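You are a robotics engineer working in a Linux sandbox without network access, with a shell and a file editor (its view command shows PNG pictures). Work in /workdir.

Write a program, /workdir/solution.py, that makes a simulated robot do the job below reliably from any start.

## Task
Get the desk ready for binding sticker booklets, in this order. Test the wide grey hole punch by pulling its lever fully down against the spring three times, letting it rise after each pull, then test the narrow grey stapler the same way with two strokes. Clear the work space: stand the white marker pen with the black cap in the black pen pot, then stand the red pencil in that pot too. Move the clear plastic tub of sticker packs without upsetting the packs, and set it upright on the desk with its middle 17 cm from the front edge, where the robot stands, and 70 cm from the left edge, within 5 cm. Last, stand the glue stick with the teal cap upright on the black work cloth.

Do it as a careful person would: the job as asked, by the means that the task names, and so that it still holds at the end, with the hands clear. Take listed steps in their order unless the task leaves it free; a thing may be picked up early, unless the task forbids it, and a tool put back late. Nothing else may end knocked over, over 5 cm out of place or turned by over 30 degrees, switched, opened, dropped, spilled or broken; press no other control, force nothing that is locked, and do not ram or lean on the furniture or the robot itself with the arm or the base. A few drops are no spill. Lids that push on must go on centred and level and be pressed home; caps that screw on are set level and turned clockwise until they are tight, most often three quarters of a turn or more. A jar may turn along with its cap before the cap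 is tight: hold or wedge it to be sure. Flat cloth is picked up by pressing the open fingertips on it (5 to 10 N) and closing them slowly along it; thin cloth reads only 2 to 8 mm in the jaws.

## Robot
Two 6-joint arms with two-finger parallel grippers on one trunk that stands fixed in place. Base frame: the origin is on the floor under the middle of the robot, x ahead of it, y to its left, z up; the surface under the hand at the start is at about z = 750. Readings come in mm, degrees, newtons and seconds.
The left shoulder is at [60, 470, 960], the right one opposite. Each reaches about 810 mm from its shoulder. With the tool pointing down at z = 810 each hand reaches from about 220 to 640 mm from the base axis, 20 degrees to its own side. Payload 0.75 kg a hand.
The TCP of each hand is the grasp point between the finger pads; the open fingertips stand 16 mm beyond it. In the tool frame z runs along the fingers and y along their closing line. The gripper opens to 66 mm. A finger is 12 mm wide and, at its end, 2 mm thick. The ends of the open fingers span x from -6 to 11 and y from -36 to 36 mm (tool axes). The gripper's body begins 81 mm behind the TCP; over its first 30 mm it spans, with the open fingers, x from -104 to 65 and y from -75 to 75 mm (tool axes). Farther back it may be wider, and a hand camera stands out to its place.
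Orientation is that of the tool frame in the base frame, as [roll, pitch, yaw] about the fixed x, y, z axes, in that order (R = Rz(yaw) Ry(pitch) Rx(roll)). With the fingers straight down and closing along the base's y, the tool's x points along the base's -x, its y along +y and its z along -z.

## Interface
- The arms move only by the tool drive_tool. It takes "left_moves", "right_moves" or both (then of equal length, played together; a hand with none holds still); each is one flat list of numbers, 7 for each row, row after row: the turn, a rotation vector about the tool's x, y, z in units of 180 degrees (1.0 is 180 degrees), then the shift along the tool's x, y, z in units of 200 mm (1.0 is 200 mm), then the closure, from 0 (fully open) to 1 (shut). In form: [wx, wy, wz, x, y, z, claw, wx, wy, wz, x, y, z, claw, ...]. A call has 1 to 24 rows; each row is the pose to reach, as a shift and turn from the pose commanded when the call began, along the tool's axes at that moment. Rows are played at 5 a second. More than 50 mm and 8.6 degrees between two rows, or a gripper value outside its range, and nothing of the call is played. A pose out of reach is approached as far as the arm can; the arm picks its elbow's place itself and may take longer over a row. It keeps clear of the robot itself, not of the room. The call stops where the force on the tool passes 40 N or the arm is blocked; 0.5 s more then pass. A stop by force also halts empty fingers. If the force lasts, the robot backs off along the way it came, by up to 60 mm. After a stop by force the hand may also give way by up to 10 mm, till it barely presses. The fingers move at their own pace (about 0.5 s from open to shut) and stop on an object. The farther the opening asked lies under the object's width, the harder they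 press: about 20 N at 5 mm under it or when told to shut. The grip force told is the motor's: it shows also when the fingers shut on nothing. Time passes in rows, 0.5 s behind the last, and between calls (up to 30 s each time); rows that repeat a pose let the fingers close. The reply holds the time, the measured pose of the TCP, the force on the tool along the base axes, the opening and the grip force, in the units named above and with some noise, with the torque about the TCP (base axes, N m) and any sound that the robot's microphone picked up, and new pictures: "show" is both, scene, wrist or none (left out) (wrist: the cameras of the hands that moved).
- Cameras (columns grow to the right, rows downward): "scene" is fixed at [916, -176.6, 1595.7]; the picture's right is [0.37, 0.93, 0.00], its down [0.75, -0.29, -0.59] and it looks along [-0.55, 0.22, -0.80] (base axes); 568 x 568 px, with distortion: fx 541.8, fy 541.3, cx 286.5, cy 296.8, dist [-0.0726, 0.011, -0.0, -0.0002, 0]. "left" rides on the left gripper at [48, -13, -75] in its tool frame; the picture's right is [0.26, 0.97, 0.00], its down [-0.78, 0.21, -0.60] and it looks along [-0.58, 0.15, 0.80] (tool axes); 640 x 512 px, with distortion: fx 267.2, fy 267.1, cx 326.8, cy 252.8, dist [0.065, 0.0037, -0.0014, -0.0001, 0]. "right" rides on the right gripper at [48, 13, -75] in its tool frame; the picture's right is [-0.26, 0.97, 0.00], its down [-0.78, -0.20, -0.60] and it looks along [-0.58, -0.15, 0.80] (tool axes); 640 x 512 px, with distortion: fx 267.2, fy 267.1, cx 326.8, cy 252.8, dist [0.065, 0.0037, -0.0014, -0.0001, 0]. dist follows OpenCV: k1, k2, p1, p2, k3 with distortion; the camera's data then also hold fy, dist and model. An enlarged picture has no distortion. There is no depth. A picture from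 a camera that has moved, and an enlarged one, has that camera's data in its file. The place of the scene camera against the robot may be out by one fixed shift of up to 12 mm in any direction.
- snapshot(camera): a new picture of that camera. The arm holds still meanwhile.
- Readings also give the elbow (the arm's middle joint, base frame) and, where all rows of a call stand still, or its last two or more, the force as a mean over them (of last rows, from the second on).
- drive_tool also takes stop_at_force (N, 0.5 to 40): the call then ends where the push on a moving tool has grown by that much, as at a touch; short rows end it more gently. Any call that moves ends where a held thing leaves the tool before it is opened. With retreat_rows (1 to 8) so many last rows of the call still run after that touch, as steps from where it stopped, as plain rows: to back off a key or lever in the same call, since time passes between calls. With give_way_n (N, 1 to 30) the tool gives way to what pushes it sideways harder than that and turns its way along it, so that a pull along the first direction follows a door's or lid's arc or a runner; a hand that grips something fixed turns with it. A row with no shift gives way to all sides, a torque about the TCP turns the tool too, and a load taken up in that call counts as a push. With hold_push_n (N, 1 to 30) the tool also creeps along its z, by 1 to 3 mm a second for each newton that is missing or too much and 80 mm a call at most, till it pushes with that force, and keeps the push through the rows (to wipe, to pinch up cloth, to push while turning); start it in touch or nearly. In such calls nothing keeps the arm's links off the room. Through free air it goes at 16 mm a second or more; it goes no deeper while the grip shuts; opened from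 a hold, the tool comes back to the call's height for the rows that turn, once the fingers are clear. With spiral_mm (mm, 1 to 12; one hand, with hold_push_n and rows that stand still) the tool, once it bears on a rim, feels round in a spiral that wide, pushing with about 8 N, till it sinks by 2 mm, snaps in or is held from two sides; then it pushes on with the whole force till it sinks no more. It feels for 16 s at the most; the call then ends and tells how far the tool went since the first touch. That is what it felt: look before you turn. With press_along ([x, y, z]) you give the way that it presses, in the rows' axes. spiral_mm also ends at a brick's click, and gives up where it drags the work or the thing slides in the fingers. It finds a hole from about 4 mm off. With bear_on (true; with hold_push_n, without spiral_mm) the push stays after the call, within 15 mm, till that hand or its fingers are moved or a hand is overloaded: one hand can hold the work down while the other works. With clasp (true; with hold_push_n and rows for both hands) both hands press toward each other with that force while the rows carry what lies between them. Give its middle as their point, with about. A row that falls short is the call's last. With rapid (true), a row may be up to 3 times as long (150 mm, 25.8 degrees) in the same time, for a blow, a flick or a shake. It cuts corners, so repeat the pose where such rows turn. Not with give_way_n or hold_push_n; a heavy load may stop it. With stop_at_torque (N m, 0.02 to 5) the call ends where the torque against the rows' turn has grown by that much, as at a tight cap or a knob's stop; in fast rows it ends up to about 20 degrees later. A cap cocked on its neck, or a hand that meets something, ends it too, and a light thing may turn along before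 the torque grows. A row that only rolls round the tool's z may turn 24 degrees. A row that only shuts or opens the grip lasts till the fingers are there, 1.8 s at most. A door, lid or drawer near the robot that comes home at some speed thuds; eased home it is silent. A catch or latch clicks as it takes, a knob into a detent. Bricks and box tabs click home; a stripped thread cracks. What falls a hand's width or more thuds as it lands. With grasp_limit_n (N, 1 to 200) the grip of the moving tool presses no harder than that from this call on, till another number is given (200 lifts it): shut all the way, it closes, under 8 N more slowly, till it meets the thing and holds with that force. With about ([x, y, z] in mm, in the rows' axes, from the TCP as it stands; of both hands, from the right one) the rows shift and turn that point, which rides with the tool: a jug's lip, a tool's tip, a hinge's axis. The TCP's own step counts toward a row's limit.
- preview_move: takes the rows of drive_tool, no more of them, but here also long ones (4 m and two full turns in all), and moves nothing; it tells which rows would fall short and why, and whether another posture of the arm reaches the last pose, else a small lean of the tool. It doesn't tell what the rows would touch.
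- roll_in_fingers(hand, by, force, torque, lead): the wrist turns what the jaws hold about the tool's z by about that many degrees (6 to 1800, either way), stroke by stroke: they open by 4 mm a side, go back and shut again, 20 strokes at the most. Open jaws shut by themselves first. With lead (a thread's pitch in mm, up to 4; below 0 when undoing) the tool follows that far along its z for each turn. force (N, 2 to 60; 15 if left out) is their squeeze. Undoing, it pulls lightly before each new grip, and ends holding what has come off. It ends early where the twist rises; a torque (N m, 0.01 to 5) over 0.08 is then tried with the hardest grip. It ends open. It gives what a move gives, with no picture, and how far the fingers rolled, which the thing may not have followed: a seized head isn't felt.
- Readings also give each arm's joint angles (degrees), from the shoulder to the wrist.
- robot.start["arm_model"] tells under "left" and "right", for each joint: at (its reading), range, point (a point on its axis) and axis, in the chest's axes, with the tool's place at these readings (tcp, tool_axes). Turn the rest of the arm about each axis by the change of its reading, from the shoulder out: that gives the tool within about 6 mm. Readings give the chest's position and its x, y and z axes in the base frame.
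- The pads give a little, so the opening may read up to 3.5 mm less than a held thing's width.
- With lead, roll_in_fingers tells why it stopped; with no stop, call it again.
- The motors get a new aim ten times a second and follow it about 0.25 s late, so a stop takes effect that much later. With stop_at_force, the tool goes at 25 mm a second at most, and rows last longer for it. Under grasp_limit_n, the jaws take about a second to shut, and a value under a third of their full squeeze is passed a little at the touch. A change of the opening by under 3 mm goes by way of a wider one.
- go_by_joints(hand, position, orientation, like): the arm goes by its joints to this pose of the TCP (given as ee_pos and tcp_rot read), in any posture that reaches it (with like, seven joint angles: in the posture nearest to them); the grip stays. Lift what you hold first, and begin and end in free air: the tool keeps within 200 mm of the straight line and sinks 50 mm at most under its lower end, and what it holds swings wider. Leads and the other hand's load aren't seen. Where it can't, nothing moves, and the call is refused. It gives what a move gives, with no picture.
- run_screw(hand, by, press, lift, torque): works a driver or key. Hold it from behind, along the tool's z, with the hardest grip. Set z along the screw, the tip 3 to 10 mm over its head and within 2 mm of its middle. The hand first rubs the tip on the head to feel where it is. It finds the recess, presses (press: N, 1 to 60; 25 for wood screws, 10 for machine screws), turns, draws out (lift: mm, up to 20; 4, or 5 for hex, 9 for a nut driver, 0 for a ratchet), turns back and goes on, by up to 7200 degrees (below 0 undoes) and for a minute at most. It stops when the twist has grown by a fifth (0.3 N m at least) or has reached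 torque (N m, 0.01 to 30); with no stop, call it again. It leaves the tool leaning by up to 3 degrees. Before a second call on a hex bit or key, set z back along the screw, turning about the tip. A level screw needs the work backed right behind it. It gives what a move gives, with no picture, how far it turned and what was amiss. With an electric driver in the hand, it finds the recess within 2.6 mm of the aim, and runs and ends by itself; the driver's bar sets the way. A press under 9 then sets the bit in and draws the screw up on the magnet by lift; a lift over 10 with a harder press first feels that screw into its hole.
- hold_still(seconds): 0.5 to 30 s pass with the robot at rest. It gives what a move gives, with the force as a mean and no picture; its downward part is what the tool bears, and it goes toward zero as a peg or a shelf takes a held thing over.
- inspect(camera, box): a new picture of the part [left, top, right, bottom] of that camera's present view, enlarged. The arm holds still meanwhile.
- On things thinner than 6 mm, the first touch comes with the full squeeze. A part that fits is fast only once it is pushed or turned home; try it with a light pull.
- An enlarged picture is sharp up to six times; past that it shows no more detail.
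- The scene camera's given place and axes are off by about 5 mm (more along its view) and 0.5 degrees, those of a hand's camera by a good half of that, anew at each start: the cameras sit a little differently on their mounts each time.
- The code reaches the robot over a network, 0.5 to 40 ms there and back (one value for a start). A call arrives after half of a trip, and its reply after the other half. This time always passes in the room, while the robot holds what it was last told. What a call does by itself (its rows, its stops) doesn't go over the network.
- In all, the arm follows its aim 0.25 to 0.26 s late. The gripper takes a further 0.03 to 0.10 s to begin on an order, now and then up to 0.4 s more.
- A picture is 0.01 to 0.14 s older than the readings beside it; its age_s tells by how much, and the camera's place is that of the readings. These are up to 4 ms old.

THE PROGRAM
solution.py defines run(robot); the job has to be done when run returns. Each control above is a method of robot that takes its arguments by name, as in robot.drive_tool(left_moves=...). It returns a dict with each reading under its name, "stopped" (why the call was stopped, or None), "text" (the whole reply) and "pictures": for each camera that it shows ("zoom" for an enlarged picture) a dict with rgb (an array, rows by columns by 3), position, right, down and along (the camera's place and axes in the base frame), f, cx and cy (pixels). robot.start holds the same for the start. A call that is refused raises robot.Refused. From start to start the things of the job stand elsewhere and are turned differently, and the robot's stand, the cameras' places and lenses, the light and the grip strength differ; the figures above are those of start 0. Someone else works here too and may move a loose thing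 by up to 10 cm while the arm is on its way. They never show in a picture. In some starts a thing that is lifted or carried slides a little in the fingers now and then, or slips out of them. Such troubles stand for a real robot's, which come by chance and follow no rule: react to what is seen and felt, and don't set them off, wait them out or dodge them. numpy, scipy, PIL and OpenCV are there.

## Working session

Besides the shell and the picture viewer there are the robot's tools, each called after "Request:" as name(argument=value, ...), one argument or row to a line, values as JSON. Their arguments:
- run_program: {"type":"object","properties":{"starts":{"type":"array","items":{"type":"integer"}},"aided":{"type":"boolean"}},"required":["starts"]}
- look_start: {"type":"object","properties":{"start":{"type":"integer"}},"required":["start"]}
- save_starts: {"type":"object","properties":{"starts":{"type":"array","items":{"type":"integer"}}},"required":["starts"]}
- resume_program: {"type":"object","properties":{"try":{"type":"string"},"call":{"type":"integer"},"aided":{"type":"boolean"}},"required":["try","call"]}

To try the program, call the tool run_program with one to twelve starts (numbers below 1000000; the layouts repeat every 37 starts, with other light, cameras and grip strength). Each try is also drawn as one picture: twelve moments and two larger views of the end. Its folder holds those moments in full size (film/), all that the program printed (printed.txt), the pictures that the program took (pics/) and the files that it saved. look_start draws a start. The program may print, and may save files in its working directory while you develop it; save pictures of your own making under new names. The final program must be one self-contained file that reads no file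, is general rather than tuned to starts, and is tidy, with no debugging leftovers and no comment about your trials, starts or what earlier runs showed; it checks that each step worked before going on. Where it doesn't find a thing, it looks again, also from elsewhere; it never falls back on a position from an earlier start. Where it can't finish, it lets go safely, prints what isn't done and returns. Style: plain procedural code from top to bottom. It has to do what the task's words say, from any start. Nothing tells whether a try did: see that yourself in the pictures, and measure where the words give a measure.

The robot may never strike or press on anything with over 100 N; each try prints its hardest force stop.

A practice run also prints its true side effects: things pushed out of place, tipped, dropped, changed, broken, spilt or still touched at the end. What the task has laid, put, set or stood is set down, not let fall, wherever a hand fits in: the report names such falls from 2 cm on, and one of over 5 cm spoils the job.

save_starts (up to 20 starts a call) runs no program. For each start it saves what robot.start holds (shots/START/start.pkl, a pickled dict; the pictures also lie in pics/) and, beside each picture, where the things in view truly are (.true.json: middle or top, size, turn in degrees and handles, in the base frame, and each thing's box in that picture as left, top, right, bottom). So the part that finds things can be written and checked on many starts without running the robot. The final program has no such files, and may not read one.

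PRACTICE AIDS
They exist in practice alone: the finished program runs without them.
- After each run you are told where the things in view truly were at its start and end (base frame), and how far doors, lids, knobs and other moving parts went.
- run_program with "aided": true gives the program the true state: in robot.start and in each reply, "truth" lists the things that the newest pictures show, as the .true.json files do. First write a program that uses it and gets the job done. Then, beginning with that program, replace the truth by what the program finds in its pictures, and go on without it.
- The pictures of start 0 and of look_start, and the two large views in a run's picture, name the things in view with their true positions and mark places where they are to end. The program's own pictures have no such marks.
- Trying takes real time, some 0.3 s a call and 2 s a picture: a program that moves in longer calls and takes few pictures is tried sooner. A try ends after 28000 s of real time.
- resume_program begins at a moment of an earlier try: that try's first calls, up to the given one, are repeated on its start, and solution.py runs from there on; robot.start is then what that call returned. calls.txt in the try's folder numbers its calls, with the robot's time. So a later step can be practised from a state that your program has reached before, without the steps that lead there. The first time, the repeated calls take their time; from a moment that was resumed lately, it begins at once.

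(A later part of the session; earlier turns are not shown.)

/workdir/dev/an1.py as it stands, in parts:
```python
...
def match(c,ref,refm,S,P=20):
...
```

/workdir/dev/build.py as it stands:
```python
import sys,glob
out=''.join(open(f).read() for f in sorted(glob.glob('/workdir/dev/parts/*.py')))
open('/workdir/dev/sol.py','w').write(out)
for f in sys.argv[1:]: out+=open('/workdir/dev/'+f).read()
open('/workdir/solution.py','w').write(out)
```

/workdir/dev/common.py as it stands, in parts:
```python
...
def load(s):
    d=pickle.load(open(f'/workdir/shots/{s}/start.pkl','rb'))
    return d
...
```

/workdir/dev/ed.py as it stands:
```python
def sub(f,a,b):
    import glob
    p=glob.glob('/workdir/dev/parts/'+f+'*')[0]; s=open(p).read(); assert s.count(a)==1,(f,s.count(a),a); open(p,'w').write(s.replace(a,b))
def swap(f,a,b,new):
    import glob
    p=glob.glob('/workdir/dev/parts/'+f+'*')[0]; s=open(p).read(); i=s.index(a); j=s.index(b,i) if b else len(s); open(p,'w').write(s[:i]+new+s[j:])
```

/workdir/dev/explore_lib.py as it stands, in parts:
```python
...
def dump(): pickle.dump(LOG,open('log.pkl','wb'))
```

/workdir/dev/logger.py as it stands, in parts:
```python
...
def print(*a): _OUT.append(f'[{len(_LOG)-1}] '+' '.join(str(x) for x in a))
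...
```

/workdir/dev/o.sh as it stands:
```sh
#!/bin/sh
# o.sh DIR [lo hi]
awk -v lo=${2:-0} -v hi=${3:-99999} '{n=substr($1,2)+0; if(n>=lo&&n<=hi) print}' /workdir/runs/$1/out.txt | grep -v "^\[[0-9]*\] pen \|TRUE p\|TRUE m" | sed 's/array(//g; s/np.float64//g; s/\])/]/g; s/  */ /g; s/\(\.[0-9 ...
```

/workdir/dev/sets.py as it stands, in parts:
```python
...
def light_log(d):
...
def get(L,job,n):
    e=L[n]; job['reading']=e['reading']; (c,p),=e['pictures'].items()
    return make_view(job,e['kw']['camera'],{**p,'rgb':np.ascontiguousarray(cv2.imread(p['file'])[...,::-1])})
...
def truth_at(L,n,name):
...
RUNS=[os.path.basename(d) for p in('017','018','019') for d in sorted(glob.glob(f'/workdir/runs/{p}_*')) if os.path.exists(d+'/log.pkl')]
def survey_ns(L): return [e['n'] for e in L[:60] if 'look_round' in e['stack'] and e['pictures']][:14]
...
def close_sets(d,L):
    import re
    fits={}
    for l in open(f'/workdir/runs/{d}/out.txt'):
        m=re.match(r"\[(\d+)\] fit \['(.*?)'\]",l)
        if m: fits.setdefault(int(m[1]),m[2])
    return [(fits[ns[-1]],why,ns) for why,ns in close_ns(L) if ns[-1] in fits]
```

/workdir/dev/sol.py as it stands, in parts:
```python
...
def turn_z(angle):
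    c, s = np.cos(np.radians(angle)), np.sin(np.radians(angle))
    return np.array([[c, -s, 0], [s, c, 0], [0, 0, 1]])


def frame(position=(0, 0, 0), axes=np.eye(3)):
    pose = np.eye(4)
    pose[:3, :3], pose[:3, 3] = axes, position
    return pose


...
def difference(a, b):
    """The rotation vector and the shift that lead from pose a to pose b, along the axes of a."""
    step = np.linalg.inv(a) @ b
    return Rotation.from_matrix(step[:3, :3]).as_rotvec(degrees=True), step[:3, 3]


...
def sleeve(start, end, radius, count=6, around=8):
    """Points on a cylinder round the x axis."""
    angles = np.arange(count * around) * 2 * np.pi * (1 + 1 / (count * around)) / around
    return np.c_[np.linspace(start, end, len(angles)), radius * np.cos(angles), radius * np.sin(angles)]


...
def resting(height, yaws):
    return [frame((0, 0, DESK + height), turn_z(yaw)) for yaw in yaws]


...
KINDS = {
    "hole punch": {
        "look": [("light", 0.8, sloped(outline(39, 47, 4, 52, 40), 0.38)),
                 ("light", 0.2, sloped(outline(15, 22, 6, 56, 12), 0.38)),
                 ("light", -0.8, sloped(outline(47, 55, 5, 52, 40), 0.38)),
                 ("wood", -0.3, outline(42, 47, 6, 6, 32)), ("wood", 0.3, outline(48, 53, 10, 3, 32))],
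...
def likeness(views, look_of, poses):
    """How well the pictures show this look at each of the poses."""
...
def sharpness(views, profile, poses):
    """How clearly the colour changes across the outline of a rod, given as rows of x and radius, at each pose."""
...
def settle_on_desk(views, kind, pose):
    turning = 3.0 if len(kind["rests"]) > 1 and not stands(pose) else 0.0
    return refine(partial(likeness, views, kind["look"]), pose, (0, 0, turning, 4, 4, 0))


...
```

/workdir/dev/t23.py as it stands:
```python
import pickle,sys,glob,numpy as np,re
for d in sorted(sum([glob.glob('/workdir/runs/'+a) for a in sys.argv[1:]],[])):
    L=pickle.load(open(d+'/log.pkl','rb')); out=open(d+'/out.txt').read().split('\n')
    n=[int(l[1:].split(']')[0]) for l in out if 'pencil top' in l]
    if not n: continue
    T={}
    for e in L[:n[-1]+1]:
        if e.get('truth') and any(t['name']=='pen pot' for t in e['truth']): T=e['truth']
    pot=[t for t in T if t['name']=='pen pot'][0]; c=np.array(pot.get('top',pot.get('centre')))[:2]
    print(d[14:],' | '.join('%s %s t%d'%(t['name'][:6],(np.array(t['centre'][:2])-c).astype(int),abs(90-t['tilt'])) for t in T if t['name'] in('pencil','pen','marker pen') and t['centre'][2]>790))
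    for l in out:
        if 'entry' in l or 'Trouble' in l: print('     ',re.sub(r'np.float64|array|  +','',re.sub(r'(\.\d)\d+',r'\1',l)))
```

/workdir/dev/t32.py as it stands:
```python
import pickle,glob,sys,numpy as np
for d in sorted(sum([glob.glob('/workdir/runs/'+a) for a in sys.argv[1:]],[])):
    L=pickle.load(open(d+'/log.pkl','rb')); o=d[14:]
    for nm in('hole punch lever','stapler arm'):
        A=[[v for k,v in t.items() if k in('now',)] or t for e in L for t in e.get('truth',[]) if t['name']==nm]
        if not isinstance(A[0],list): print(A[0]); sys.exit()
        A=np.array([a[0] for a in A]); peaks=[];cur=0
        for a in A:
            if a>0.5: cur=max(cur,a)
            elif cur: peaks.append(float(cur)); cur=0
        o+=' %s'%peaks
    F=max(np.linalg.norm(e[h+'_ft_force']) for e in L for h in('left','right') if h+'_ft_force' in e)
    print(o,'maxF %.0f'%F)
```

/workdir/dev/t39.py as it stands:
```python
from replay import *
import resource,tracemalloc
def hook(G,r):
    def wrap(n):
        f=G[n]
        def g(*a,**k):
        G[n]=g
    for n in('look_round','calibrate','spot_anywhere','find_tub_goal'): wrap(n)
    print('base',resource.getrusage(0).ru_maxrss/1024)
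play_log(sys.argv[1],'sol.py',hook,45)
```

View /workdir/viz/a.png

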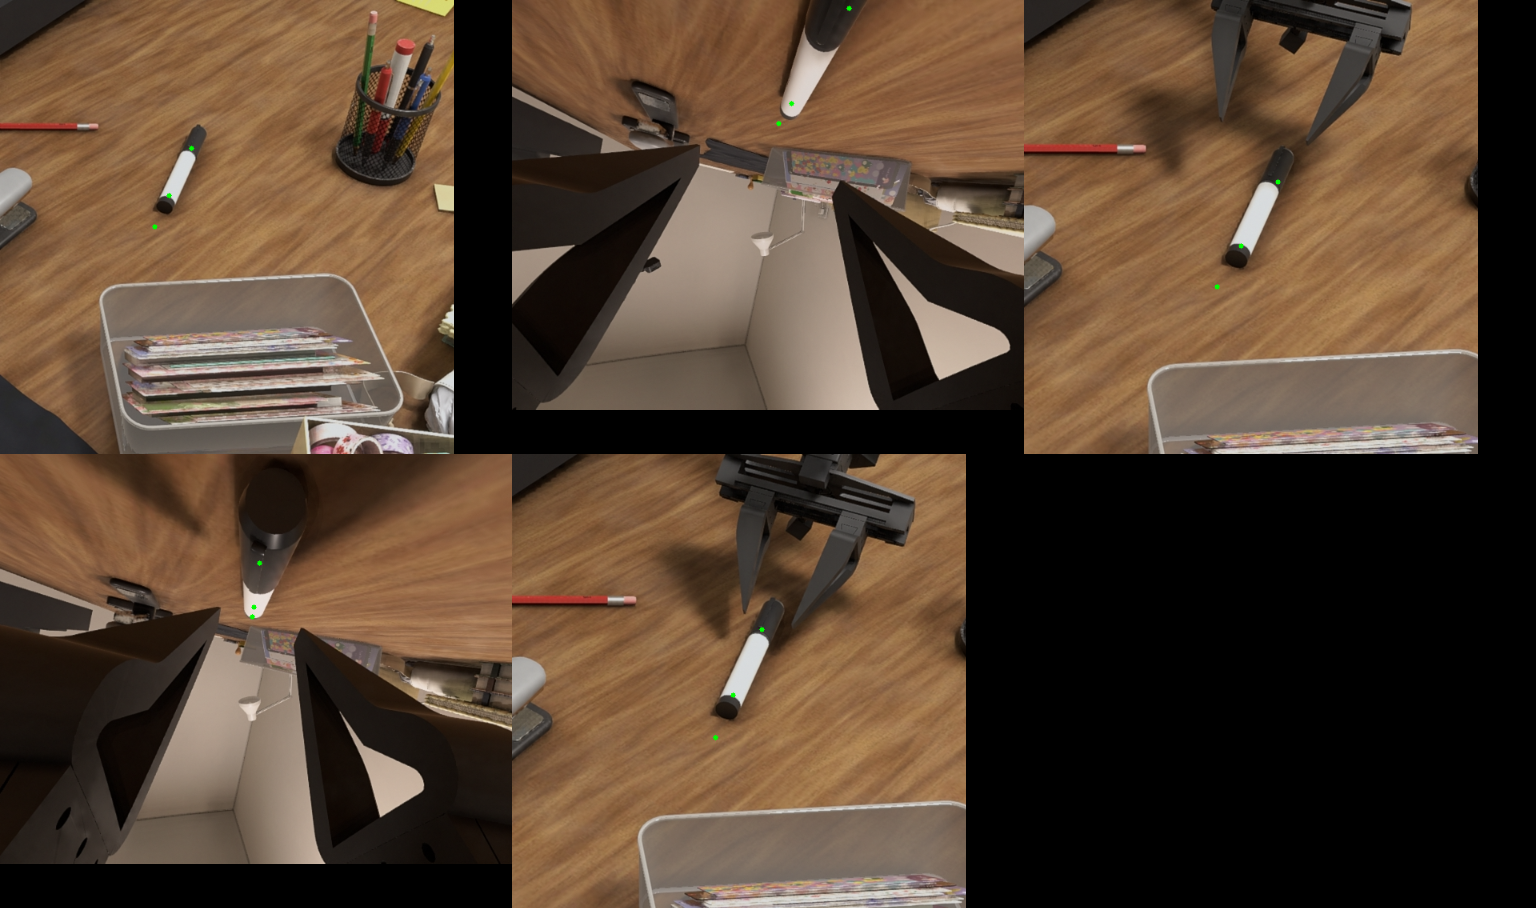

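```bash
cd /workdir/dev; cat > t47.py <<'E'
from sets import *
np.set_printoptions(precision=2)
m=KINDS['marker']['look']; p=KINDS['pencil']['look']
LOOKS={'marker':{'old':m,
  'a':m+[('wood',-0.5,sleeve(-62,-22,4,4)),('dark',-0.2,sleeve(78,102,4,2))],
  'b':[("white",0.7,sleeve(-15,58,5)),("white",-0.4,sleeve(-15,58,14)),("white",-0.3,np.r_[sleeve(-32,-19,4,2),sleeve(62,75,4,2)]),
       ("dark",0.5,np.r_[sleeve(-65,-20,6,4),sleeve(62,66,6,1)]),("dark",-0.4,np.r_[sleeve(-65,-20,15,4),sleeve(-78,-71,5,1),sleeve(72,100,5,2)]),('wood',-0.5,sleeve(-65,66,4,6))]},
  'pencil':{'old':p},'hole punch':{'old':KINDS['hole punch']['look']}}
FL={'marker':(43,33),'pencil':(-5,),'hole punch':(0,)}
R=[]
for d in RUNS[int(sys.argv[1])::2]:
    L,job=light_log(d); sn=survey_ns(L); C=close_sets(d,L); SV=[get(L,job,n) for n in sn]
    for name in LOOKS:
        for w,ns in [('survey',sn),('scene',sn[:1])]+[(w,n) for nm,w,n in C if nm==name][:6]:
            V=SV[:len(ns)] if w in('survey','scene') else [get(L,job,n) for n in ns]; T=truth_at(L,ns[-1],name)
            for k,lk in LOOKS[name].items():
                kind={**KINDS[name],'look':lk}
                F=[settle_on_desk(V,kind,t) for t in T]; i=int(np.argmax([f for _,f in F])); q,f=F[i]
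                g=max(settle_on_desk(V,kind,q@frame((s,0,0),turn_z(180)))[1] for s in FL[name])
                t,s=difference(T[i],q); R.append((name,k,w,f,f-g,s[0],s[1],t[2],d,ns[-1]))
pickle.dump(R,open('r%s.pkl'%sys.argv[1],'wb'))
E
cat > t48.py <<'E'
import pickle,numpy as np
np.set_printoptions(precision=2,suppress=True,linewidth=200)
R=pickle.load(open('r0.pkl','rb'))+pickle.load(open('r1.pkl','rb'))
for nk in dict.fromkeys(r[:2] for r in R):
    for w in('survey','scene','approach','last_look'):
        S=[x for x in R if x[:2]==nk and x[2]==w]; a=np.array([x[3:8] for x in S])
        print(*nk,w,len(a),'fit',np.percentile(a[:,0],[0,10,50]),S[a[:,0].argmin()][8:],'margin',np.percentile(a[:,1],[0,10,50]),'dx',np.percentile(a[:,2],[0,50,100]).round(1),'dy',np.abs(a[:,3]).max().round(1),'yaw',np.abs(a[:,4]).max().round(1))
E
export OMP_NUM_THREADS=1 OPENBLAS_NUM_THREADS=1; (python3 t47.py 0 &) ; time python3 t47.py 1; while pgrep -f t47.py >/dev/null; do sleep 3; done; python3 t48.py
```

```text
marker old survey 25 fit [0.63 0.64 0.67] ('018_start17', 35) margin [0.15 0.16 0.19] dx [-5.6 -1.   5.1] dy 7.1 yaw 2.6
marker old scene 25 fit [0.68 0.7  0.74] ('018_start19', 6) margin [0.09 0.14 0.19] dx [-7.7 -1.2 11.2] dy 5.9 yaw 2.5
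marker old approach 40 fit [0.07 0.56 0.63] ('019_start23', 144) margin [-0.09  0.01  0.14] dx [-11.2  -0.4   9.7] dy 12.5 yaw 7.5
marker old last_look 33 fit [0.06 0.5  0.56] ('019_start23', 151) margin [-0.09  0.    0.14] dx [-9.2 -2.1  8.6] dy 11.2 yaw 8.8
marker a survey 25 fit [0.62 0.63 0.67] ('018_start11', 34) margin [0.44 0.53 0.57] dx [-5.6 -0.9  5.6] dy 7.1 yaw 2.3
marker a scene 25 fit [0.68 0.7  0.73] ('018_start19', 6) margin [0.45 0.51 0.62] dx [-7.5 -0.4 11.2] dy 6.3 yaw 2.1
marker a approach 40 fit [-0.16  0.56  0.6 ] ('019_start23', 144) margin [0.07 0.36 0.5 ] dx [-15.3  -0.1   9.8] dy 12.0 yaw 6.4
marker a last_look 33 fit [-0.17  0.43  0.49] ('019_start23', 151) margin [0.22 0.27 0.37] dx [-15.3  -0.5   7.4] dy 11.5 yaw 5.4
marker b survey 25 fit [0.69 0.69 0.73] ('017_start7', 34) margin [0.28 0.34 0.4 ] dx [-5.5 -0.8  5.1] dy 7.0 yaw 1.9
marker b scene 25 fit [0.74 0.76 0.8 ] ('018_start19', 6) margin [0.28 0.33 0.39] dx [-6.7 -1.  10.8] dy 6.1 yaw 2.3
marker b approach 40 fit [-0.37  0.61  0.68] ('019_start23', 144) margin [0.01 0.12 0.34] dx [-9.1 -1.1  7.2] dy 12.0 yaw 7.2
marker b last_look 33 fit [-0.37  0.52  0.56] ('019_start23', 151) margin [0.03 0.08 0.25] dx [-8.8 -2.2  6.9] dy 11.8 yaw 7.7
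pencil old survey 25 fit [0.73 0.76 0.82] ('017_start12', 35) margin [0.09 0.18 0.22] dx [-7.3 -2.4  7.2] dy 7.8 yaw 1.7
pencil old scene 25 fit [0.4  0.77 0.82] ('019_start33', 6) margin [0.11 0.15 0.22] dx [-6.9 -2.5  8.3] dy 8.7 yaw 2.2
pencil old approach 30 fit [0.82 0.86 0.89] ('019_start24', 156) margin [0.2  0.22 0.25] dx [-9.4 -3.6  7.5] dy 8.9 yaw 1.8
pencil old last_look 30 fit [0.68 0.74 0.87] ('018_start20', 156) margin [-0.03  0.15  0.24] dx [-10.9  -4.2   7. ] dy 8.3 yaw 1.7
hole punch old survey 25 fit [0.99 1.05 1.09] ('018_start18', 34) margin [0.38 0.4  0.43] dx [-3.5 -0.1  5.1] dy 4.7 yaw 0.8
hole punch old scene 25 fit [1.04 1.07 1.12] ('019_start28', 5) margin [0.28 0.31 0.49] dx [-2.8  0.6  5.4] dy 9.1 yaw 3.4
hole punch old approach 25 fit [1.05 1.08 1.12] ('019_start28', 41) margin [0.25 0.27 0.44] dx [-3.5 -0.4  4.3] dy 4.3 yaw 1.2
hole punch old last_look 25 fit [0.92 1.   1.05] ('019_start28', 44) margin [0.25 0.26 0.38] dx [-4.1 -0.5  4.1] dy 5.5 yaw 2.7
real	5m45.052s
user	5m32.679s
sys	0m1.171s
```

```bash
cd /workdir/dev; python3 - <<'E'
import re,glob,numpy as np
np.set_printoptions(precision=2,suppress=True,linewidth=200)
R={}
for f in glob.glob('../runs/01[89]_*/out.txt'):
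    if 'start23' in f: continue
    for l in open(f):
        m=re.match(r'\[(\d+)\] take (marker|pencil)',l)
        if m: name=m[2]
        m=re.match(r'\[(\d+)\] held (\w+) \[(.*?)\] \[(.*?)\] .*tip \[(.*?)\]',l)
        if m: z=float(m[5].split()[2]); R.setdefault((name,int(np.argmin(np.abs(z-750-np.array([195,153,126,98]))))),[]).append((float(m[3])/10,float(m[4])/10))
for k in sorted(R): a=np.array(R[k]); print(k,len(a),np.sort(a[:,0])[:5],np.sort(a[:,1])[:5])
E
```

```text
('marker', 0) 16 [0.38 0.38 0.41 0.41 0.46] [0.44 0.62 0.66 0.66 0.66]
('marker', 1) 15 [0.34 0.36 0.39 0.41 0.42] [0.66 0.68 0.69 0.7  0.71]
('marker', 2) 15 [0.31 0.35 0.38 0.41 0.42] [0.72 0.72 0.74 0.75 0.75]
('marker', 3) 15 [0.26 0.29 0.31 0.32 0.33] [0.65 0.74 0.74 0.75 0.76]
('pencil', 0) 15 [0.71 0.81 0.85 0.87 0.88] [0.75 0.79 0.8  0.83 0.84]
('pencil', 1) 14 [0.64 0.78 0.79 0.8  0.85] [0.78 0.8  0.81 0.87 0.87]
('pencil', 2) 14 [0.63 0.76 0.77 0.83 0.83] [0.76 0.79 0.82 0.85 0.86]
('pencil', 3) 14 [0.6  0.66 0.7  0.76 0.78] [0.76 0.78 0.83 0.83 0.84]
```

```bash
cd /workdir/dev; cat > e3.py <<'E'
from ed import sub,swap
sub('50','''sleeve(-76, -70, 5, 1), sleeve(70, 76, 5, 1)])],
        "rests": resting(9, range(0, 360, 6)), "footprint": (60, 0, 10, 19), "least": 0.45,''','''sleeve(-76, -70, 5, 1), sleeve(70, 76, 5, 1)]),
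                 ("dark", -0.2, sleeve(78, 102, 4, 2)), ("wood", -0.5, sleeve(-62, -22, 4, 4))],
        "rests": resting(9, range(0, 360, 6)), "footprint": (60, 0, 10, 19), "least": 0.42,''')
sub('70','''    seen = likeness(views, look_of, rod[None])[0] > 0.1 and sharpness(views, kind["flanks"], rod[None])[0] > 0.48
''','''    signs = likeness(views, look_of, rod[None])[0], sharpness(views, kind["flanks"], rod[None])[0]
    seen = min(signs) > 0.15 and sum(signs) > 0.85
''')
E
python3 e3.py; python3 build.py logger.py; ./o.sh 019_start29 195 290 | cut -c1-220
```

```text
[199] fit ['tub'] [587.7 81.4 750. ] 46 [0.92, 0.48, 0.46, 0.92]
[199] off [ 330.3 -174.4 0. ]
[199] TRUE sticker tub [589.0, 77.0, 783.0] yaw -135.0 tilt 0 [750.0, 816.0]
[204] fit ['tub'] [587.7 81.3 750. ] 46 [0.97, 0.46, 0.39, 0.97]
[209] fit ['tub'] [587.8 81.4 750. ] 46 [0.96, 0.49, 0.42, 0.96]
[209] last look tub ([ 0., 0., -0.], [ 0.1, -0. , 0. ])
[211] pulled [-68.7 67.1 0. ] [-57.6 55. 0. ] 4.37 None [13.7, -12.8, -7.0]
[217] fit ['tub'] [525.4 136.6 750. ] 44 [0.89, 0.41, 0.45, 0.89]
[217] way left 16 27 1214 gap 3 [40 36 33 32 31 29 28 25 23 22 28 32 37 44 51 52 48 38 30 23 24 25 24 22 18 15 14 14] end 21.05 -120 reach 481
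[222] fit ['tub'] [525.7 136.4 750. ] 44 [0.96, 0.4, 0.46, 0.96]
[222] last look tub ([ 0. , 0. , -0.1], [ 0. , -0.4, 0. ])
[224] take tub ([ 0.2, -0.2, -0.2], [-1.5, 0.3, -0.3]) 1.8 [0.0, 1.8, 8.7]
[225] lifted [-0.5 0.9 -3.7] [5.5, -3.2, -15.6]
[225] TRUE sticker tub [524.0, 134.0, 792.0] yaw -136.0 tilt 2 [756.0, 828.0]
[226] carry [ 1.1 -0.5 -0.4] [451. 215.3 765.1] 5.78 2.6
[226] TRUE sticker tub [453.0, 216.0, 796.0] yaw -174.0 tilt 1 [761.0, 831.0]
[227] carry [ 0.5 -1.2 1. ] [354.8 284.6 766.6] -51.78 2.6
[227] TRUE sticker tub [360.0, 286.0, 797.0] yaw 128.0 tilt 2 [761.0, 832.0]
[228] carry [ 3. -1.5 2.1] [286.6 273. 766.8] -77.87 2.6
[228] TRUE sticker tub [293.0, 274.0, 797.0] yaw 102.0 tilt 3 [760.0, 834.0]
[232] down ([-0.4, -0.2, 0.1], [-0.6, 0.9, -0.8]) [-5.4, 5.8, 4.1]
[232] TRUE sticker tub [292.0, 276.0, 783.0] yaw 102.0 tilt 0 [750.0, 816.0]
[232] TRUE glue stick [306.0, -204.0, 798.0] yaw -81.0 tilt 0 [750.0, 847.0]
[239] fit ['tub'] [287.3 278.1 750. ] 102 [0.61, 0.35, 0.38, 0.61]
[239] off [29.9 22.4 0. ]
[239] TRUE sticker tub [292.0, 276.0, 783.0] yaw 102.0 tilt 0 [750.0, 816.0]
[239] Trouble: the tub does not stand at its goal.
[239] 
[242] fit ['tub'] [287.2 278.3 750. ] -78 [0.61, 0.38, 0.34, 0.61]
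[242] off [29.8 22.6 0. ]
[242] TRUE sticker tub [292.0, 276.0, 783.0] yaw 102.0 tilt 0 [750.0, 816.0]
[247] fit ['tub'] [287.4 277.8 750. ] 102 [0.65, 0.35, 0.37, 0.65]
[247] way left 16 3 506 gap 9 [16 16 15 15] end 15.70 -12 reach 363
[253] fit ['tub'] [287.4 277.9 750. ] 102 [0.66, 0.39, 0.31, 0.66]
[253] last look tub ([ 0., 0., -0.], [-0. , 0.1, 0. ])
[255] take tub ([0.1, 0.2, 0.2], [-1.1, -1. , -0.7]) 2.0 [-0.4, -0.6, 8.0]
[256] lifted [ 2.1 -1.6 0.7] [-2.6, 1.1, -17.5]
[256] TRUE sticker tub [296.0, 276.0, 796.0] yaw 101.0 tilt 2 [761.0, 832.0]
[257] carry [ 1.8 -2.1 1.8] [270.9 272.8 766.1] -89.70 2.5
[257] TRUE sticker tub [277.0, 271.0, 797.0] yaw 90.0 tilt 2 [761.0, 833.0]
[262] down ([-0.4, -0.1, 0.4], [-1.9, 1.6, -1.2]) [-1.6, -0.4, 5.8]
[262] TRUE sticker tub [277.0, 272.0, 783.0] yaw 90.0 tilt 0 [750.0, 816.0]
[262] TRUE glue stick [306.0, -204.0, 798.0] yaw -81.0 tilt 0 [750.0, 847.0]
[269] fit ['tub'] [272.6 273.9 750. ] 90 [0.58, 0.36, 0.33, 0.58]
[269] off [15.2 18.1 0. ]
[269] TRUE sticker tub [277.0, 272.0, 783.0] yaw 90.0 tilt 0 [750.0, 816.0]
[271] TRUE glue stick [306.0, -204.0, 798.0] yaw -81.0 tilt 0 [750.0, 847.0]
[275] fit ['glue stick'] [ 308.2 -201. 798.5] 0 [0.58, 0.38, 0.37, 0.58]
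[280] fit ['glue stick'] [ 305.9 -199.7 798.5] 0 [0.58, 0.4, 0.38, 0.58]
[280] last look glue stick ([0., 0., 0.], [0. , 1.4, 2.4])
[282] take glue stick ([0.5, 0.1, 0.3], [ 0.7, -1.7, 1. ]) 23.6 [-1.9, -0.6, 4.7]
[289] down ([-0.1, 0.1, -0. ], [ 0.4, -1. , -0.8]) [13.8, 2.9, -3.1]
[289] TRUE sticker tub [277.0, 272.0, 783.0] yaw 90.0 tilt 0 [750.0, 816.0]
[289] TRUE glue stick [435.0, -368.0, 805.0] yaw -84.0 tilt 2 [756.0, 854.0]
```

```bash
cd /workdir/dev; cat replay.py; python3 t39.py 019_start28 2>&1 | tail -14; cat > t49.py <<'E'
from sets import *
np.set_printoptions(precision=2)
L,job=light_log('019_start30'); k=KINDS['marker']
for nm,w,ns in [c for c in close_sets('019_start30',L) if c[0]=='marker'][:3]:
    V=[get(L,job,n) for n in ns]
    for T in truth_at(L,ns[-1],'marker'):
        p,f=settle_on_desk(V,k,T); print(ns,difference(T,p),round(f,2))
E
python3 t49.py
```

```text
"""replay.py: feed a logged run to the program; hooks can dump state"""
from common import *
import copy,sys,time
class Done(Exception): pass
class Fake:
    class Refused(Exception): pass
    def __init__(s,L,last=None): s.L=L; s.n=0; s.start=L[0]; s.last=last or len(L)-1
    def __getattr__(s,name):
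        if name.startswith('_'): raise AttributeError(name)
        def f(**kw):
            s.n+=1
            if s.n>s.last: raise Done()
            e=s.L[s.n]; assert e['call']==name,(s.n,name,e['call'])
            return e
        return f
def play_log(d,src,hook,last=None):
    L=runlog(d); G={}; exec(open(src).read(),G); G['TRUE']=G['TRACE']=lambda *a:None
    r=Fake(L,last); hook(G,r)
    try: G['run'](r)
    except (Done,AssertionError): pass
    return G,L
def light(job): return copy.deepcopy({k:v for k,v in job.items() if k not in('robot','last_view','reading')})|{'reading':{k:v for k,v in job['reading'].items() if k!='pictures'}}
spot_anywhere marker 36 rss 320 peak 393 MB cpu 4.3
spot_anywhere pencil 36 rss 320 peak 393 MB cpu 2.7
spot_anywhere pen pot 36 rss 321 peak 393 MB cpu 1.7
spot_anywhere tub 36 rss 321 peak 393 MB cpu 4.6
spot_anywhere glue stick 36 rss 330 peak 393 MB cpu 3.2
find_tub_goal  36 rss 330 peak 393 MB cpu 0.1
Trouble: .
Trouble: .
Trouble: .
Trouble: .
Trouble: .
Trouble: .
Trouble: .
Not done: testing the hole punch, testing the stapler, standing the marker in the pen pot, standing the pencil in the pen pot, moving the tub, standing the glue stick on the cloth.
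[105, 106] (array([0.  , 0.  , 1.94]), array([2.03, 6.18, 0.  ])) 0.18
[105, 106] (array([ 0.  ,  0.  , -1.88]), array([ 2.23, -6.7 ,  0.  ])) 0.57
[108, 109] (array([0.  , 0.  , 1.19]), array([0.63, 6.37, 0.  ])) 0.19
[108, 109] (array([ 0.  ,  0.  , -1.21]), array([ 7.23, -5.86,  0.  ])) 0.57
[146, 147] (array([0.  , 0.  , 1.13]), array([0.22, 6.5 , 0.  ])) 0.18
[146, 147] (array([ 0.  ,  0.  , -1.92]), array([ 0.91, -7.01,  0.  ])) 0.57
```

Request:
run_program(
  starts=[23,28,30,35,54,40],
  aided=true,
)

```text
start 23: the program ran to its end; ended at 598 s after 289 calls; force stops 0; side effects: none; picture: runs/023_start23/film.png
truly, at the start (base frame, mm): hole punch lever middle [330.0, -310.0, 808.0], turned to -0.0 degrees (shut 0.0, open 16.0); stapler arm middle [360.0, -131.0, 791.0], turned to -0.0 degrees (shut 0.0, open 9.0); marker pen middle [433.0, -14.0, 759.0], turned -103.0 degrees; pen pot top [592.0, 246.0, 754.0], turned -41.0 degrees; pencil middle [270.0, 40.0, 754.0], turned -139.0 degrees; sticker tub middle [639.0, -123.0, 783.0], turned -135.0 degrees; desk front strip top [275.0, -150.0, 750.0], turned -90.0 degrees; glue stick middle [379.0, -403.0, 798.0], turned -74.0 degrees; work cloth middle [567.0, -439.0, 751.0]; pencil middle [562.0, 235.0, 839.0], turned 21.0 degrees; stapler middle [360.0, -130.0, 766.0], turned -90.0 degrees; hole punch middle [340.0, -310.0, 769.0], turned -90.0 degrees; pen middle [588.0, 217.0, 825.0], turned 79.0 degrees; marker pen middle [581.0, 258.0, 821.0], turned 66.0 degrees; pen middle [613.0, 227.0, 825.0], turned 141.0 degrees; pen middle [598.0, 273.0, 825.0], turned -105.0 degrees
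truly, at the end (base frame, mm): hole punch lever middle [334.0, -310.0, 808.0], turned to -0.0 degrees (shut 0.0, open 16.0); stapler arm middle [360.0, -133.0, 791.0], turned to -0.0 degrees (shut 0.0, open 9.0); marker pen middle [596.0, 246.0, 821.0], turned -40.0 degrees; pen pot top [592.0, 246.0, 754.0], turned -41.0 degrees; pencil middle [597.0, 215.0, 840.0], turned 59.0 degrees; sticker tub middle [323.0, 59.0, 783.0], turned -23.0 degrees; desk front strip top [275.0, -150.0, 750.0], turned -90.0 degrees; glue stick middle [494.0, -516.0, 800.0], turned -81.0 degrees; work cloth middle [567.0, -439.0, 751.0]; index card middle [490.0, 640.0, 751.0], turned -87.0 degrees; hole punch middle [344.0, -310.0, 769.0], turned -90.0 degrees
truly, parts that move: hole punch lever turns from 0 (shut) to 16 (open) degrees: -0 at the start, -0 to 16 on the way, -0 at the end; stapler arm turns from 0 (shut) to 9 (open) degrees: -0 at the start, -0 to 9 on the way, -0 at the end; pen case lid turns from 0 (shut) to 115 (open) degrees: -0 at the start, -0 to -0 on the way, -0 at the end

start 28: the program ran to its end; ended at 599 s after 298 calls; force stops 0; side effects: none; picture: runs/023_start28/film.png
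truly, at the start (base frame, mm): hole punch lever middle [330.0, -310.0, 808.0], turned to -0.0 degrees (shut 0.0, open 16.0); stapler arm middle [360.0, -131.0, 791.0], turned to -0.0 degrees (shut 0.0, open 9.0); marker pen middle [474.0, -33.0, 759.0], turned 86.0 degrees; pencil middle [285.0, 37.0, 754.0], turned 92.0 degrees; sticker tub middle [639.0, -123.0, 783.0], turned -135.0 degrees; desk front strip top [275.0, -150.0, 750.0], turned -90.0 degrees; glue stick middle [342.0, -427.0, 798.0], turned 80.0 degrees; work cloth middle [567.0, -439.0, 751.0]; hole punch middle [340.0, -310.0, 769.0], turned -90.0 degrees; stapler middle [360.0, -130.0, 766.0], turned -90.0 degrees; pencil middle [543.0, 227.0, 839.0], turned 73.0 degrees; marker pen middle [536.0, 257.0, 821.0], turned 118.0 degrees; pen middle [573.0, 237.0, 825.0], turned 131.0 degrees; pen middle [535.0, 280.0, 825.0], turned -53.0 degrees; pond sticker pack middle [610.0, -79.0, 769.0], turned -135.0 degrees; lilac sticker pack middle [610.0, -82.0, 768.0], turned -135.0 degrees
truly, at the end (base frame, mm): hole punch lever middle [333.0, -310.0, 808.0], turned to -0.0 degrees (shut 0.0, open 16.0); stapler arm middle [360.0, -133.0, 791.0], turned to -0.0 degrees (shut 0.0, open 9.0); marker pen middle [560.0, 264.0, 821.0], turned 3.0 degrees; pen pot top [552.0, 258.0, 754.0], turned 11.0 degrees; pencil middle [527.0, 238.0, 840.0], turned -143.0 degrees; sticker tub middle [337.0, 58.0, 783.0], turned -26.0 degrees; desk front strip top [275.0, -150.0, 750.0], turned -90.0 degrees; glue stick middle [485.0, -563.0, 800.0], turned 76.0 degrees; work cloth middle [567.0, -439.0, 751.0]; hole punch middle [343.0, -310.0, 769.0], turned -90.0 degrees
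truly, parts that move: hole punch lever turns from 0 (shut) to 16 (open) degrees: -0 at the start, -0 to 16 on the way, -0 at the end; stapler arm turns from 0 (shut) to 9 (open) degrees: -0 at the start, -0 to 9 on the way, -0 at the end; pen case lid turns from 0 (shut) to 115 (open) degrees: -0 at the start, -0 to -0 on the way, -0 at the end; resin lamp switch slides from 0 (shut) to 12 (open) mm: 0 at the start, 0 to 0 on the way, 0 at the end; resin lamp drawer slides from 0 (shut) to 105 (open) mm: 0 at the start, 0 to 0 on the way, 0 at the end

start 30: the program ran to its end; ended at 592 s after 278 calls; force stops 0; side effects: none; picture: runs/023_start30/film.png
truly, at the start (base frame, mm): hole punch lever middle [330.0, -110.0, 808.0], turned to -0.0 degrees (shut 0.0, open 16.0); stapler arm middle [360.0, 69.0, 791.0], turned to -0.0 degrees (shut 0.0, open 9.0); marker pen middle [454.0, 229.0, 759.0], turned -64.0 degrees; pen pot top [574.0, 302.0, 754.0], turned -123.0 degrees; pencil middle [321.0, 276.0, 754.0], turned 42.0 degrees; sticker tub middle [639.0, 77.0, 783.0], turned -135.0 degrees; desk front strip top [275.0, 50.0, 750.0], turned -90.0 degrees; glue stick middle [370.0, -245.0, 798.0], turned 67.0 degrees; work cloth middle [567.0, -239.0, 751.0]; hole punch middle [340.0, -110.0, 769.0], turned -90.0 degrees; stapler middle [360.0, 70.0, 766.0], turned -90.0 degrees; pen middle [545.0, 302.0, 825.0], turned -3.0 degrees; pencil middle [559.0, 330.0, 839.0], turned -61.0 degrees; pen middle [558.0, 279.0, 825.0], turned 59.0 degrees; pencil middle [589.0, 273.0, 839.0], turned 118.0 degrees; marker pen middle [585.0, 315.0, 821.0], turned -17.0 degrees
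truly, at the end (base frame, mm): hole punch lever middle [333.0, -110.0, 808.0], turned to -0.0 degrees (shut 0.0, open 16.0); stapler arm middle [360.0, 68.0, 791.0], turned to -0.0 degrees (shut 0.0, open 9.0); marker pen middle [572.0, 294.0, 821.0], turned 9.0 degrees; pen pot top [574.0, 300.0, 754.0], turned -122.0 degrees; pencil middle [575.0, 269.0, 840.0], turned -93.0 degrees; sticker tub middle [317.0, 256.0, 783.0], turned -172.0 degrees; desk front strip top [275.0, 50.0, 750.0], turned -90.0 degrees; glue stick middle [489.0, -351.0, 800.0], turned 65.0 degrees; work cloth middle [567.0, -239.0, 751.0]; pond sticker pack middle [320.0, 308.0, 770.0], turned -172.0 degrees; lilac sticker pack middle [318.0, 307.0, 768.0], turned -172.0 degrees; night sticker pack middle [318.0, 303.0, 770.0], turned -172.0 degrees; tulip sticker pack middle [316.0, 296.0, 775.0], turned -172.0 degrees; rosebud sticker pack middle [312.0, 293.0, 776.0], turned -172.0 degrees; moon sticker pack middle [345.0, 298.0, 774.0], turned -172.0 degrees; checked sticker pack middle [298.0, 288.0, 776.0], turned -172.0 degrees
truly, parts that move: hole punch lever turns from 0 (shut) to 16 (open) degrees: -0 at the start, -0 to 16 on the way, -0 at the end; stapler arm turns from 0 (shut) to 9 (open) degrees: -0 at the start, -0 to 9 on the way, -0 at the end; pen case lid turns from 0 (shut) to 115 (open) degrees: -0 at the start, -0 to -0 on the way, -0 at the end

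start 35: the program ran to its end; ended at 599 s after 290 calls; force stops 0; side effects: none; picture: runs/023_start35/film.png
truly, at the start (base frame, mm): hole punch lever middle [330.0, -310.0, 808.0], turned to -0.0 degrees (shut 0.0, open 16.0); stapler arm middle [360.0, -131.0, 791.0], turned to -0.0 degrees (shut 0.0, open 9.0); marker pen middle [434.0, -18.0, 759.0], turned 79.0 degrees; pen pot top [562.0, 267.0, 754.0], turned -6.0 degrees; pencil middle [290.0, 164.0, 754.0], turned 168.0 degrees; sticker tub middle [639.0, -123.0, 783.0], turned -135.0 degrees; desk front strip top [275.0, -150.0, 750.0], turned -90.0 degrees; glue stick middle [381.0, -436.0, 798.0], turned -41.0 degrees; work cloth middle [567.0, -439.0, 751.0]; stapler middle [360.0, -130.0, 766.0], turned -90.0 degrees; pencil middle [544.0, 241.0, 839.0], turned 56.0 degrees; hole punch middle [340.0, -310.0, 769.0], turned -90.0 degrees; pen middle [575.0, 241.0, 825.0], turned 114.0 degrees; pond sticker pack middle [610.0, -79.0, 769.0], turned -135.0 degrees; lilac sticker pack middle [610.0, -82.0, 768.0], turned -135.0 degrees; night sticker pack middle [613.0, -85.0, 770.0], turned -135.0 degrees
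truly, at the end (base frame, mm): hole punch lever middle [334.0, -310.0, 808.0], turned to -0.0 degrees (shut 0.0, open 16.0); stapler arm middle [360.0, -132.0, 791.0], turned to -0.0 degrees (shut 0.0, open 9.0); marker pen middle [569.0, 292.0, 827.0], turned -5.0 degrees; pen pot top [562.0, 267.0, 754.0], turned -6.0 degrees; pencil middle [532.0, 253.0, 840.0], turned 33.0 degrees; sticker tub middle [330.0, 56.0, 783.0], turned -24.0 degrees; desk front strip top [275.0, -150.0, 750.0], turned -90.0 degrees; glue stick middle [484.0, -555.0, 800.0], turned -41.0 degrees; work cloth middle [567.0, -439.0, 751.0]; hole punch middle [344.0, -310.0, 769.0], turned -90.0 degrees
truly, parts that move: hole punch lever turns from 0 (shut) to 16 (open) degrees: -0 at the start, -0 to 16 on the way, -0 at the end; stapler arm turns from 0 (shut) to 9 (open) degrees: -0 at the start, -0 to 9 on the way, -0 at the end; pen case lid turns from 0 (shut) to 115 (open) degrees: -0 at the start, -0 to -0 on the way, -0 at the end

start 54: the program ran to its end; ended at 636 s after 302 calls; force stops 0; side effects: none; picture: runs/023_start54/film.png
truly, at the start (base frame, mm): hole punch lever middle [330.0, -60.0, 808.0], turned to -0.0 degrees (shut 0.0, open 16.0); stapler arm middle [360.0, 119.0, 791.0], turned to -0.0 degrees (shut 0.0, open 9.0); marker pen middle [460.0, 192.0, 759.0], turned 69.0 degrees; pen pot top [618.0, 369.0, 754.0], turned -43.0 degrees; pencil middle [327.0, 397.0, 754.0], turned 110.0 degrees; sticker tub middle [639.0, 127.0, 783.0], turned -135.0 degrees; desk front strip top [275.0, 100.0, 750.0], turned -90.0 degrees; glue stick middle [380.0, -169.0, 798.0], turned 43.0 degrees; work cloth middle [567.0, -189.0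, 751.0]; hole punch middle [340.0, -60.0, 769.0], turned -90.0 degrees; pencil middle [588.0, 359.0, 839.0], turned 19.0 degrees; pen middle [613.0, 341.0, 825.0], turned 77.0 degrees; marker pen middle [607.0, 382.0, 821.0], turned 63.0 degrees; pen middle [625.0, 396.0, 825.0], turned -107.0 degrees; pencil middle [649.0, 378.0, 839.0], turned -162.0 degrees; pen middle [638.0, 349.0, 825.0], turned 139.0 degrees
truly, at the end (base frame, mm): hole punch lever middle [333.0, -60.0, 808.0], turned to -0.0 degrees (shut 0.0, open 16.0); stapler arm middle [360.0, 118.0, 791.0], turned to -0.0 degrees (shut 0.0, open 9.0); marker pen middle [613.0, 364.0, 821.0], turned 10.0 degrees; pen pot top [618.0, 369.0, 754.0], turned -43.0 degrees; pencil middle [589.0, 381.0, 840.0], turned -22.0 degrees; sticker tub middle [326.0, 303.0, 783.0], turned -166.0 degrees; desk front strip top [275.0, 100.0, 750.0], turned -90.0 degrees; glue stick middle [487.0, -279.0, 800.0], turned 39.0 degrees; work cloth middle [567.0, -189.0, 751.0]; pond sticker pack middle [324.0, 355.0, 770.0], turned -166.0 degrees; lilac sticker pack middle [323.0, 354.0, 768.0], turned -166.0 degrees; night sticker pack middle [323.0, 350.0, 770.0], turned -166.0 degrees; tulip sticker pack middle [322.0, 343.0, 775.0], turned -166.0 degrees; rosebud sticker pack middle [318.0, 339.0, 776.0], turned -166.0 degrees; moon sticker pack middle [351.0, 347.0, 774.0], turned -166.0 degrees; sprig sticker pack middle [323.0, 336.0, 775.0], turned -166.0 degrees
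truly, parts that move: hole punch lever turns from 0 (shut) to 16 (open) degrees: -0 at the start, -0 to 16 on the way, -0 at the end; stapler arm turns from 0 (shut) to 9 (open) degrees: -0 at the start, -0 to 9 on the way, -0 at the end; pen case lid turns from 0 (shut) to 115 (open) degrees: -0 at the start, -0 to -0 on the way, -0 at the end; resin lamp switch slides from 0 (shut) to 12 (open) mm: 0 at the start, 0 to 0 on the way, 0 at the end

start 40: the program ran to its end; ended at 585 s after 279 calls; force stops 0; side effects: none; picture: runs/023_start40/film.png
truly, at the start (base frame, mm): hole punch lever middle [330.0, -110.0, 808.0], turned to -0.0 degrees (shut 0.0, open 16.0); stapler arm middle [360.0, 69.0, 791.0], turned to -0.0 degrees (shut 0.0, open 9.0); marker pen middle [418.0, 85.0, 759.0], turned -100.0 degrees; pen pot top [584.0, 277.0, 754.0], turned -154.0 degrees; pencil middle [301.0, 247.0, 754.0], turned -80.0 degrees; sticker tub middle [639.0, 77.0, 783.0], turned -135.0 degrees; desk front strip top [275.0, 50.0, 750.0], turned -90.0 degrees; glue stick middle [358.0, -255.0, 798.0], turned -15.0 degrees; work cloth middle [567.0, -239.0, 751.0]; hole punch middle [340.0, -110.0, 769.0], turned -90.0 degrees; stapler middle [360.0, 70.0, 766.0], turned -90.0 degrees; pen middle [558.0, 266.0, 825.0], turned 28.0 degrees; pencil middle [582.0, 245.0, 839.0], turned 87.0 degrees; pen middle [560.0, 292.0, 825.0], turned -34.0 degrees; pencil middle [586.0, 309.0, 839.0], turned -92.0 degrees; pen middle [607.0, 261.0, 825.0], turned 142.0 degrees
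truly, at the end (base frame, mm): hole punch lever middle [333.0, -110.0, 808.0], turned to -0.0 degrees (shut 0.0, open 16.0); stapler arm middle [360.0, 68.0, 791.0], turned to -0.0 degrees (shut 0.0, open 9.0); marker pen middle [578.0, 275.0, 821.0], turned -3.0 degrees; pencil middle [565.0, 250.0, 840.0], turned 48.0 degrees; sticker tub middle [321.0, 250.0, 783.0], turned -174.0 degrees; desk front strip top [275.0, 50.0, 750.0], turned -90.0 degrees; glue stick middle [483.0, -368.0, 800.0], turned -13.0 degrees; work cloth middle [567.0, -239.0, 751.0]; pond sticker pack middle [326.0, 302.0, 771.0], turned -174.0 degrees; letter sheet middle [530.0, -815.0, 750.0]; lilac sticker pack middle [324.0, 301.0, 770.0], turned -174.0 degrees; night sticker pack middle [323.0, 299.0, 770.0], turned -174.0 degrees; tulip sticker pack middle [321.0, 292.0, 774.0], turned -174.0 degrees; rosebud sticker pack middle [317.0, 289.0, 775.0], turned -174.0 degrees; moon sticker pack middle [350.0, 293.0, 774.0], turned -174.0 degrees; checked sticker pack middle [303.0, 284.0, 776.0], turned -174.0 degrees
truly, parts that move: hole punch lever turns from 0 (shut) to 16 (open) degrees: -0 at the start, -0 to 16 on the way, -0 at the end; stapler arm turns from 0 (shut) to 9 (open) degrees: -0 at the start, -0 to 9 on the way, -0 at the end; pen case lid turns from 0 (shut) to 115 (open) degrees: -0 at the start, -0 to -0 on the way, -0 at the end; resin lamp drawer slides from 0 (shut) to 105 (open) mm: 0 at the start, 0 to 0 on the way, 0 at the end; resin lamp switch slides from 0 (shut) to 12 (open) mm: 0 at the start, 0 to 0 on the way, 0 at the end
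```

```bash
cd /workdir/dev; python3 t23.py '023_*' | cut -c1-220; python3 t32.py '023_*' | cut -c1-200; ./o.sh 023_start35 100 200 | grep -v "pen \(yellow\|blue\|red\|green\|dark\)" | cut -c1-170 | head -50
```

```text
023_start23 marker [4 0] t0 | pencil [  5 -31] t2
      [122] entry ((11.5), ([7.5, 0. , 0. ]), 19.0, -48) 648
      [181] entry ((27.3), ([21. , 19.5,0. ]), 8.0, -6) 648
      [185] entry ((22.5), ([9., -27.,0.]), 8.0, -12) 432
023_start28 marker [8 6] t0 | pencil [-25 -20] t0
      [120] entry ((13.1), ([6. , 7.5, 0. ]), 19.0, 0) 864
      [185] entry ((30.1), ([-22.5, -18. ,0. ]), 13.0, -60) 900
023_start30 marker [-2 -6] t0 | pencil [  2 -31] t1
      [117] entry ((15.5), ([ 1.5, -9. ,0. ]), 19.0, 12) 900
      [170] entry ((28.7), ([0. , -28.5,0. ]), 8.0, 6) 756
023_start35 marker [ 7 25] t0 | pencil [-30 -14] t1
      [118] entry ((16.3), ([ 6. , 25.5,0. ]), 19.0, -6) 864
      [178] entry ((31.3), ([-25.5, -13.5,0. ]), 8.0, -66) 864
023_start40 marker [-6 -2] t0 | pencil [-19 -27] t1
      [120] entry ((14.6), ([-4.5, -3. ,0. ]), 19.0, 0) 792
      [176] entry ((31.5), ([-15. , -22.5,0. ]), 8.0, -54) 864
023_start54 marker [-5 -5] t0 | pencil [-29  12] t4
      [119] entry ((6.8), ([21. , 19.5,0. ]), 19.0, -42) 720
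      [144] entry ((3.0), ([-7.5, -4.5,0. ]), 19.0, 6) 684
      [201] entry ((30.1), ([-25.5,10.5,0. ]), 8.0, -36) 720
023_start23 [16.0, 16.0, 16.0] [9.0, 9.0] maxF 33
023_start28 [16.0, 16.0, 16.0] [9.0, 9.0] maxF 29
023_start30 [16.0, 16.0, 16.0] [9.0, 9.0] maxF 26
023_start35 [16.0, 16.0, 16.0] [9.0, 9.0] maxF 30
023_start40 [16.0, 16.0, 16.0] [9.0, 9.0] maxF 28
023_start54 [16.0, 16.0, 16.0] [9.0, 9.0] maxF 30
[101] fit ['pen pot'] [564.1 268.4 750. ] 0 [0.88, 0.29, 0.28, 0.88]
[101] top red marker [-15.2 3.3 136.5] [ 0. 0.2 -57.3] 1.24
[107] fit ['marker'] [433.6 -18.5 759. ] -101 [0.66, 0.55, 0.33, 0.66]
[112] fit ['marker'] [433.1 -18.4 759. ] -100 [0.49, 0.41, 0.41, 0.5]
[112] last look marker [0. 0. 1.] [ 0. -0.4 0. ] 0.48 0.5
[114] take marker ([-0.2, -0.5, -0.1], [-0.9, 1.3, -0.3]) 18.9 [-8.6, 5.4, 6.9]
[118] entry ((16.34), [ 6. , 25.5, 0. ], 19.0, -6) 864
[122] fit ['pen pot'] [563.8 267.7 750. ] 0 [0.86, 0.32, 0.3, 0.86]
[122] held True [5.7] [7.] ([0. , 0.2, 0.2], [ 1.2, -0.8, -0.8]) tip [571.3 298.1 945.6] axis [ 0.1 -0.8]
[126] held True [5.9] [7.6] ([ 0. , 0.7, -0.7], [-0.6, 0.1, 0.3]) tip [570.2 293.9 903.3] axis [1. 0.6]
[126] at [0.4 0.7 0.3] [2.9, -0.3, 6.9]
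[126] pot [8.7] [0.9 0.8 0. ]
[133] held True [5.4] [7.9] ([-0. , -0.2, -0. ], [ 1.8, -0.1, 0.2]) tip [570.1 293.6 874.8] axis [-0. 0.1]
[133] at [ 0.4 0.3 -1.2] [17.7, -6.5, 0.0]
[133] pot [8.7] [0.1 0.1 0. ]
[137] held True [5.2] [8.] ([-0. , -0.1, -0.2], [ 0.5, -0.4, 0.3]) tip [569.4 292.4 847.2] axis [-0.1 0.1]
[137] at [-0.4 -0.8 -0.8] [-0.1, 0.6, 5.7]
[137] pot [8.6] [-0.2 0.5 0. ]
[138] stage [-1. 0.6 69.2] [3.7, -0.6, 6.3]
[139] stage [-0.1 -2.1 44.6] [3.6, -2.6, 6.9]
[140] bottom [ 0.2 -0.3 19.1] [3.2, -1.4, 6.1]
[148] fit ['pen pot'] [563.9 268.4 750. ] 0 [0.91, 0.3, 0.91, 0.91]
[148] top red marker [-15.2 3.4 136.8] [ 0.2 0.2 -57.3] 1.2
[148] top marker [ 6.9 26.8 142.5] [ -7.5 -0.8 -56.8] 0.29
[156] fit ['pen pot'] [563.9 268.4 750. ] 0 [0.88, 0.38, 0.55, 0.89]
[156] top red marker [-15. 3.3 136.9] [ 0.3 0.2 -57.3] 1.21
[156] top marker [ 7.1 26.4 142.7] [ -7.4 -0.7 -56.8] 0.28
[164] fit ['pencil'] [287.8 163.5 754. ] -11 [0.88, 0.72, 0.69, 0.88]
[172] fit ['pencil'] [285.3 164.4 754. ] -12 [0.87, 0.75, 0.74, 0.87]
[172] last look pencil [ 0. 0. -1.5] [-2.6 0.4 0. ] 0.77 0.87
[174] take pencil ([ 0. , 0.1, -0. ], [ 0.1, 0.6, -0.4]) 6.9 [-15.0, 12.7, 7.3]
[178] entry ((31.34), [-25.5, -13.5, 0. ], 8.0, -66) 864
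[183] fit ['pen pot'] [564.1 268.7 750. ] 0 [0.83, 0.31, 0.25, 0.83]
[183] held True [8.7] [8.6] ([0. , 0.2, 0.7], [-0.3, -1.8, 1.2]) tip [538.6 257.4 944.7] axis [-0.1 0.6]
[190] held True [9.] [8.4] ([-0. , -0.1, -0.3], [-0.2, 0.1, 0.3]) tip [537.4 255.7 902.1] axis [ 0.5 -0.1]
[190] at [-1.2 0.6 -0.9] [9.1, -0.2, -3.1]
[190] pot [8.4] [ 0.2 -0.3 0. ]
[194] held True [8.7] [8.1] ([0. , 0.2, 0.1], [ 0.3, -0.1, -0.1]) tip [540.2 255.4 875.2] axis [-0.5 0.2]
[194] at [ 1.6 0.3 -0.8] [19.5, -2.4, 1.9]
[194] pot [8.6] [-0. -1.3 0. ]
[198] held True [8.5] [8.3] ([-0. , -0.2, -0.1], [-1.8, 0.1, -0. ]) tip [538.5 254.4 845.8] axis [ 0. -0.2]
[198] at [-0.1 -0.8 -2.2] [1.7, -1.2, 4.2]
[198] pot [8.2] [-0.1 -1. 0. ]
[199] stage [ 0. 0.4 70.5] [1.5, 0.5, 5.2]
[200] stage [-0.2 0.2 44.2] [3.7, 1.2, 6.1]
```

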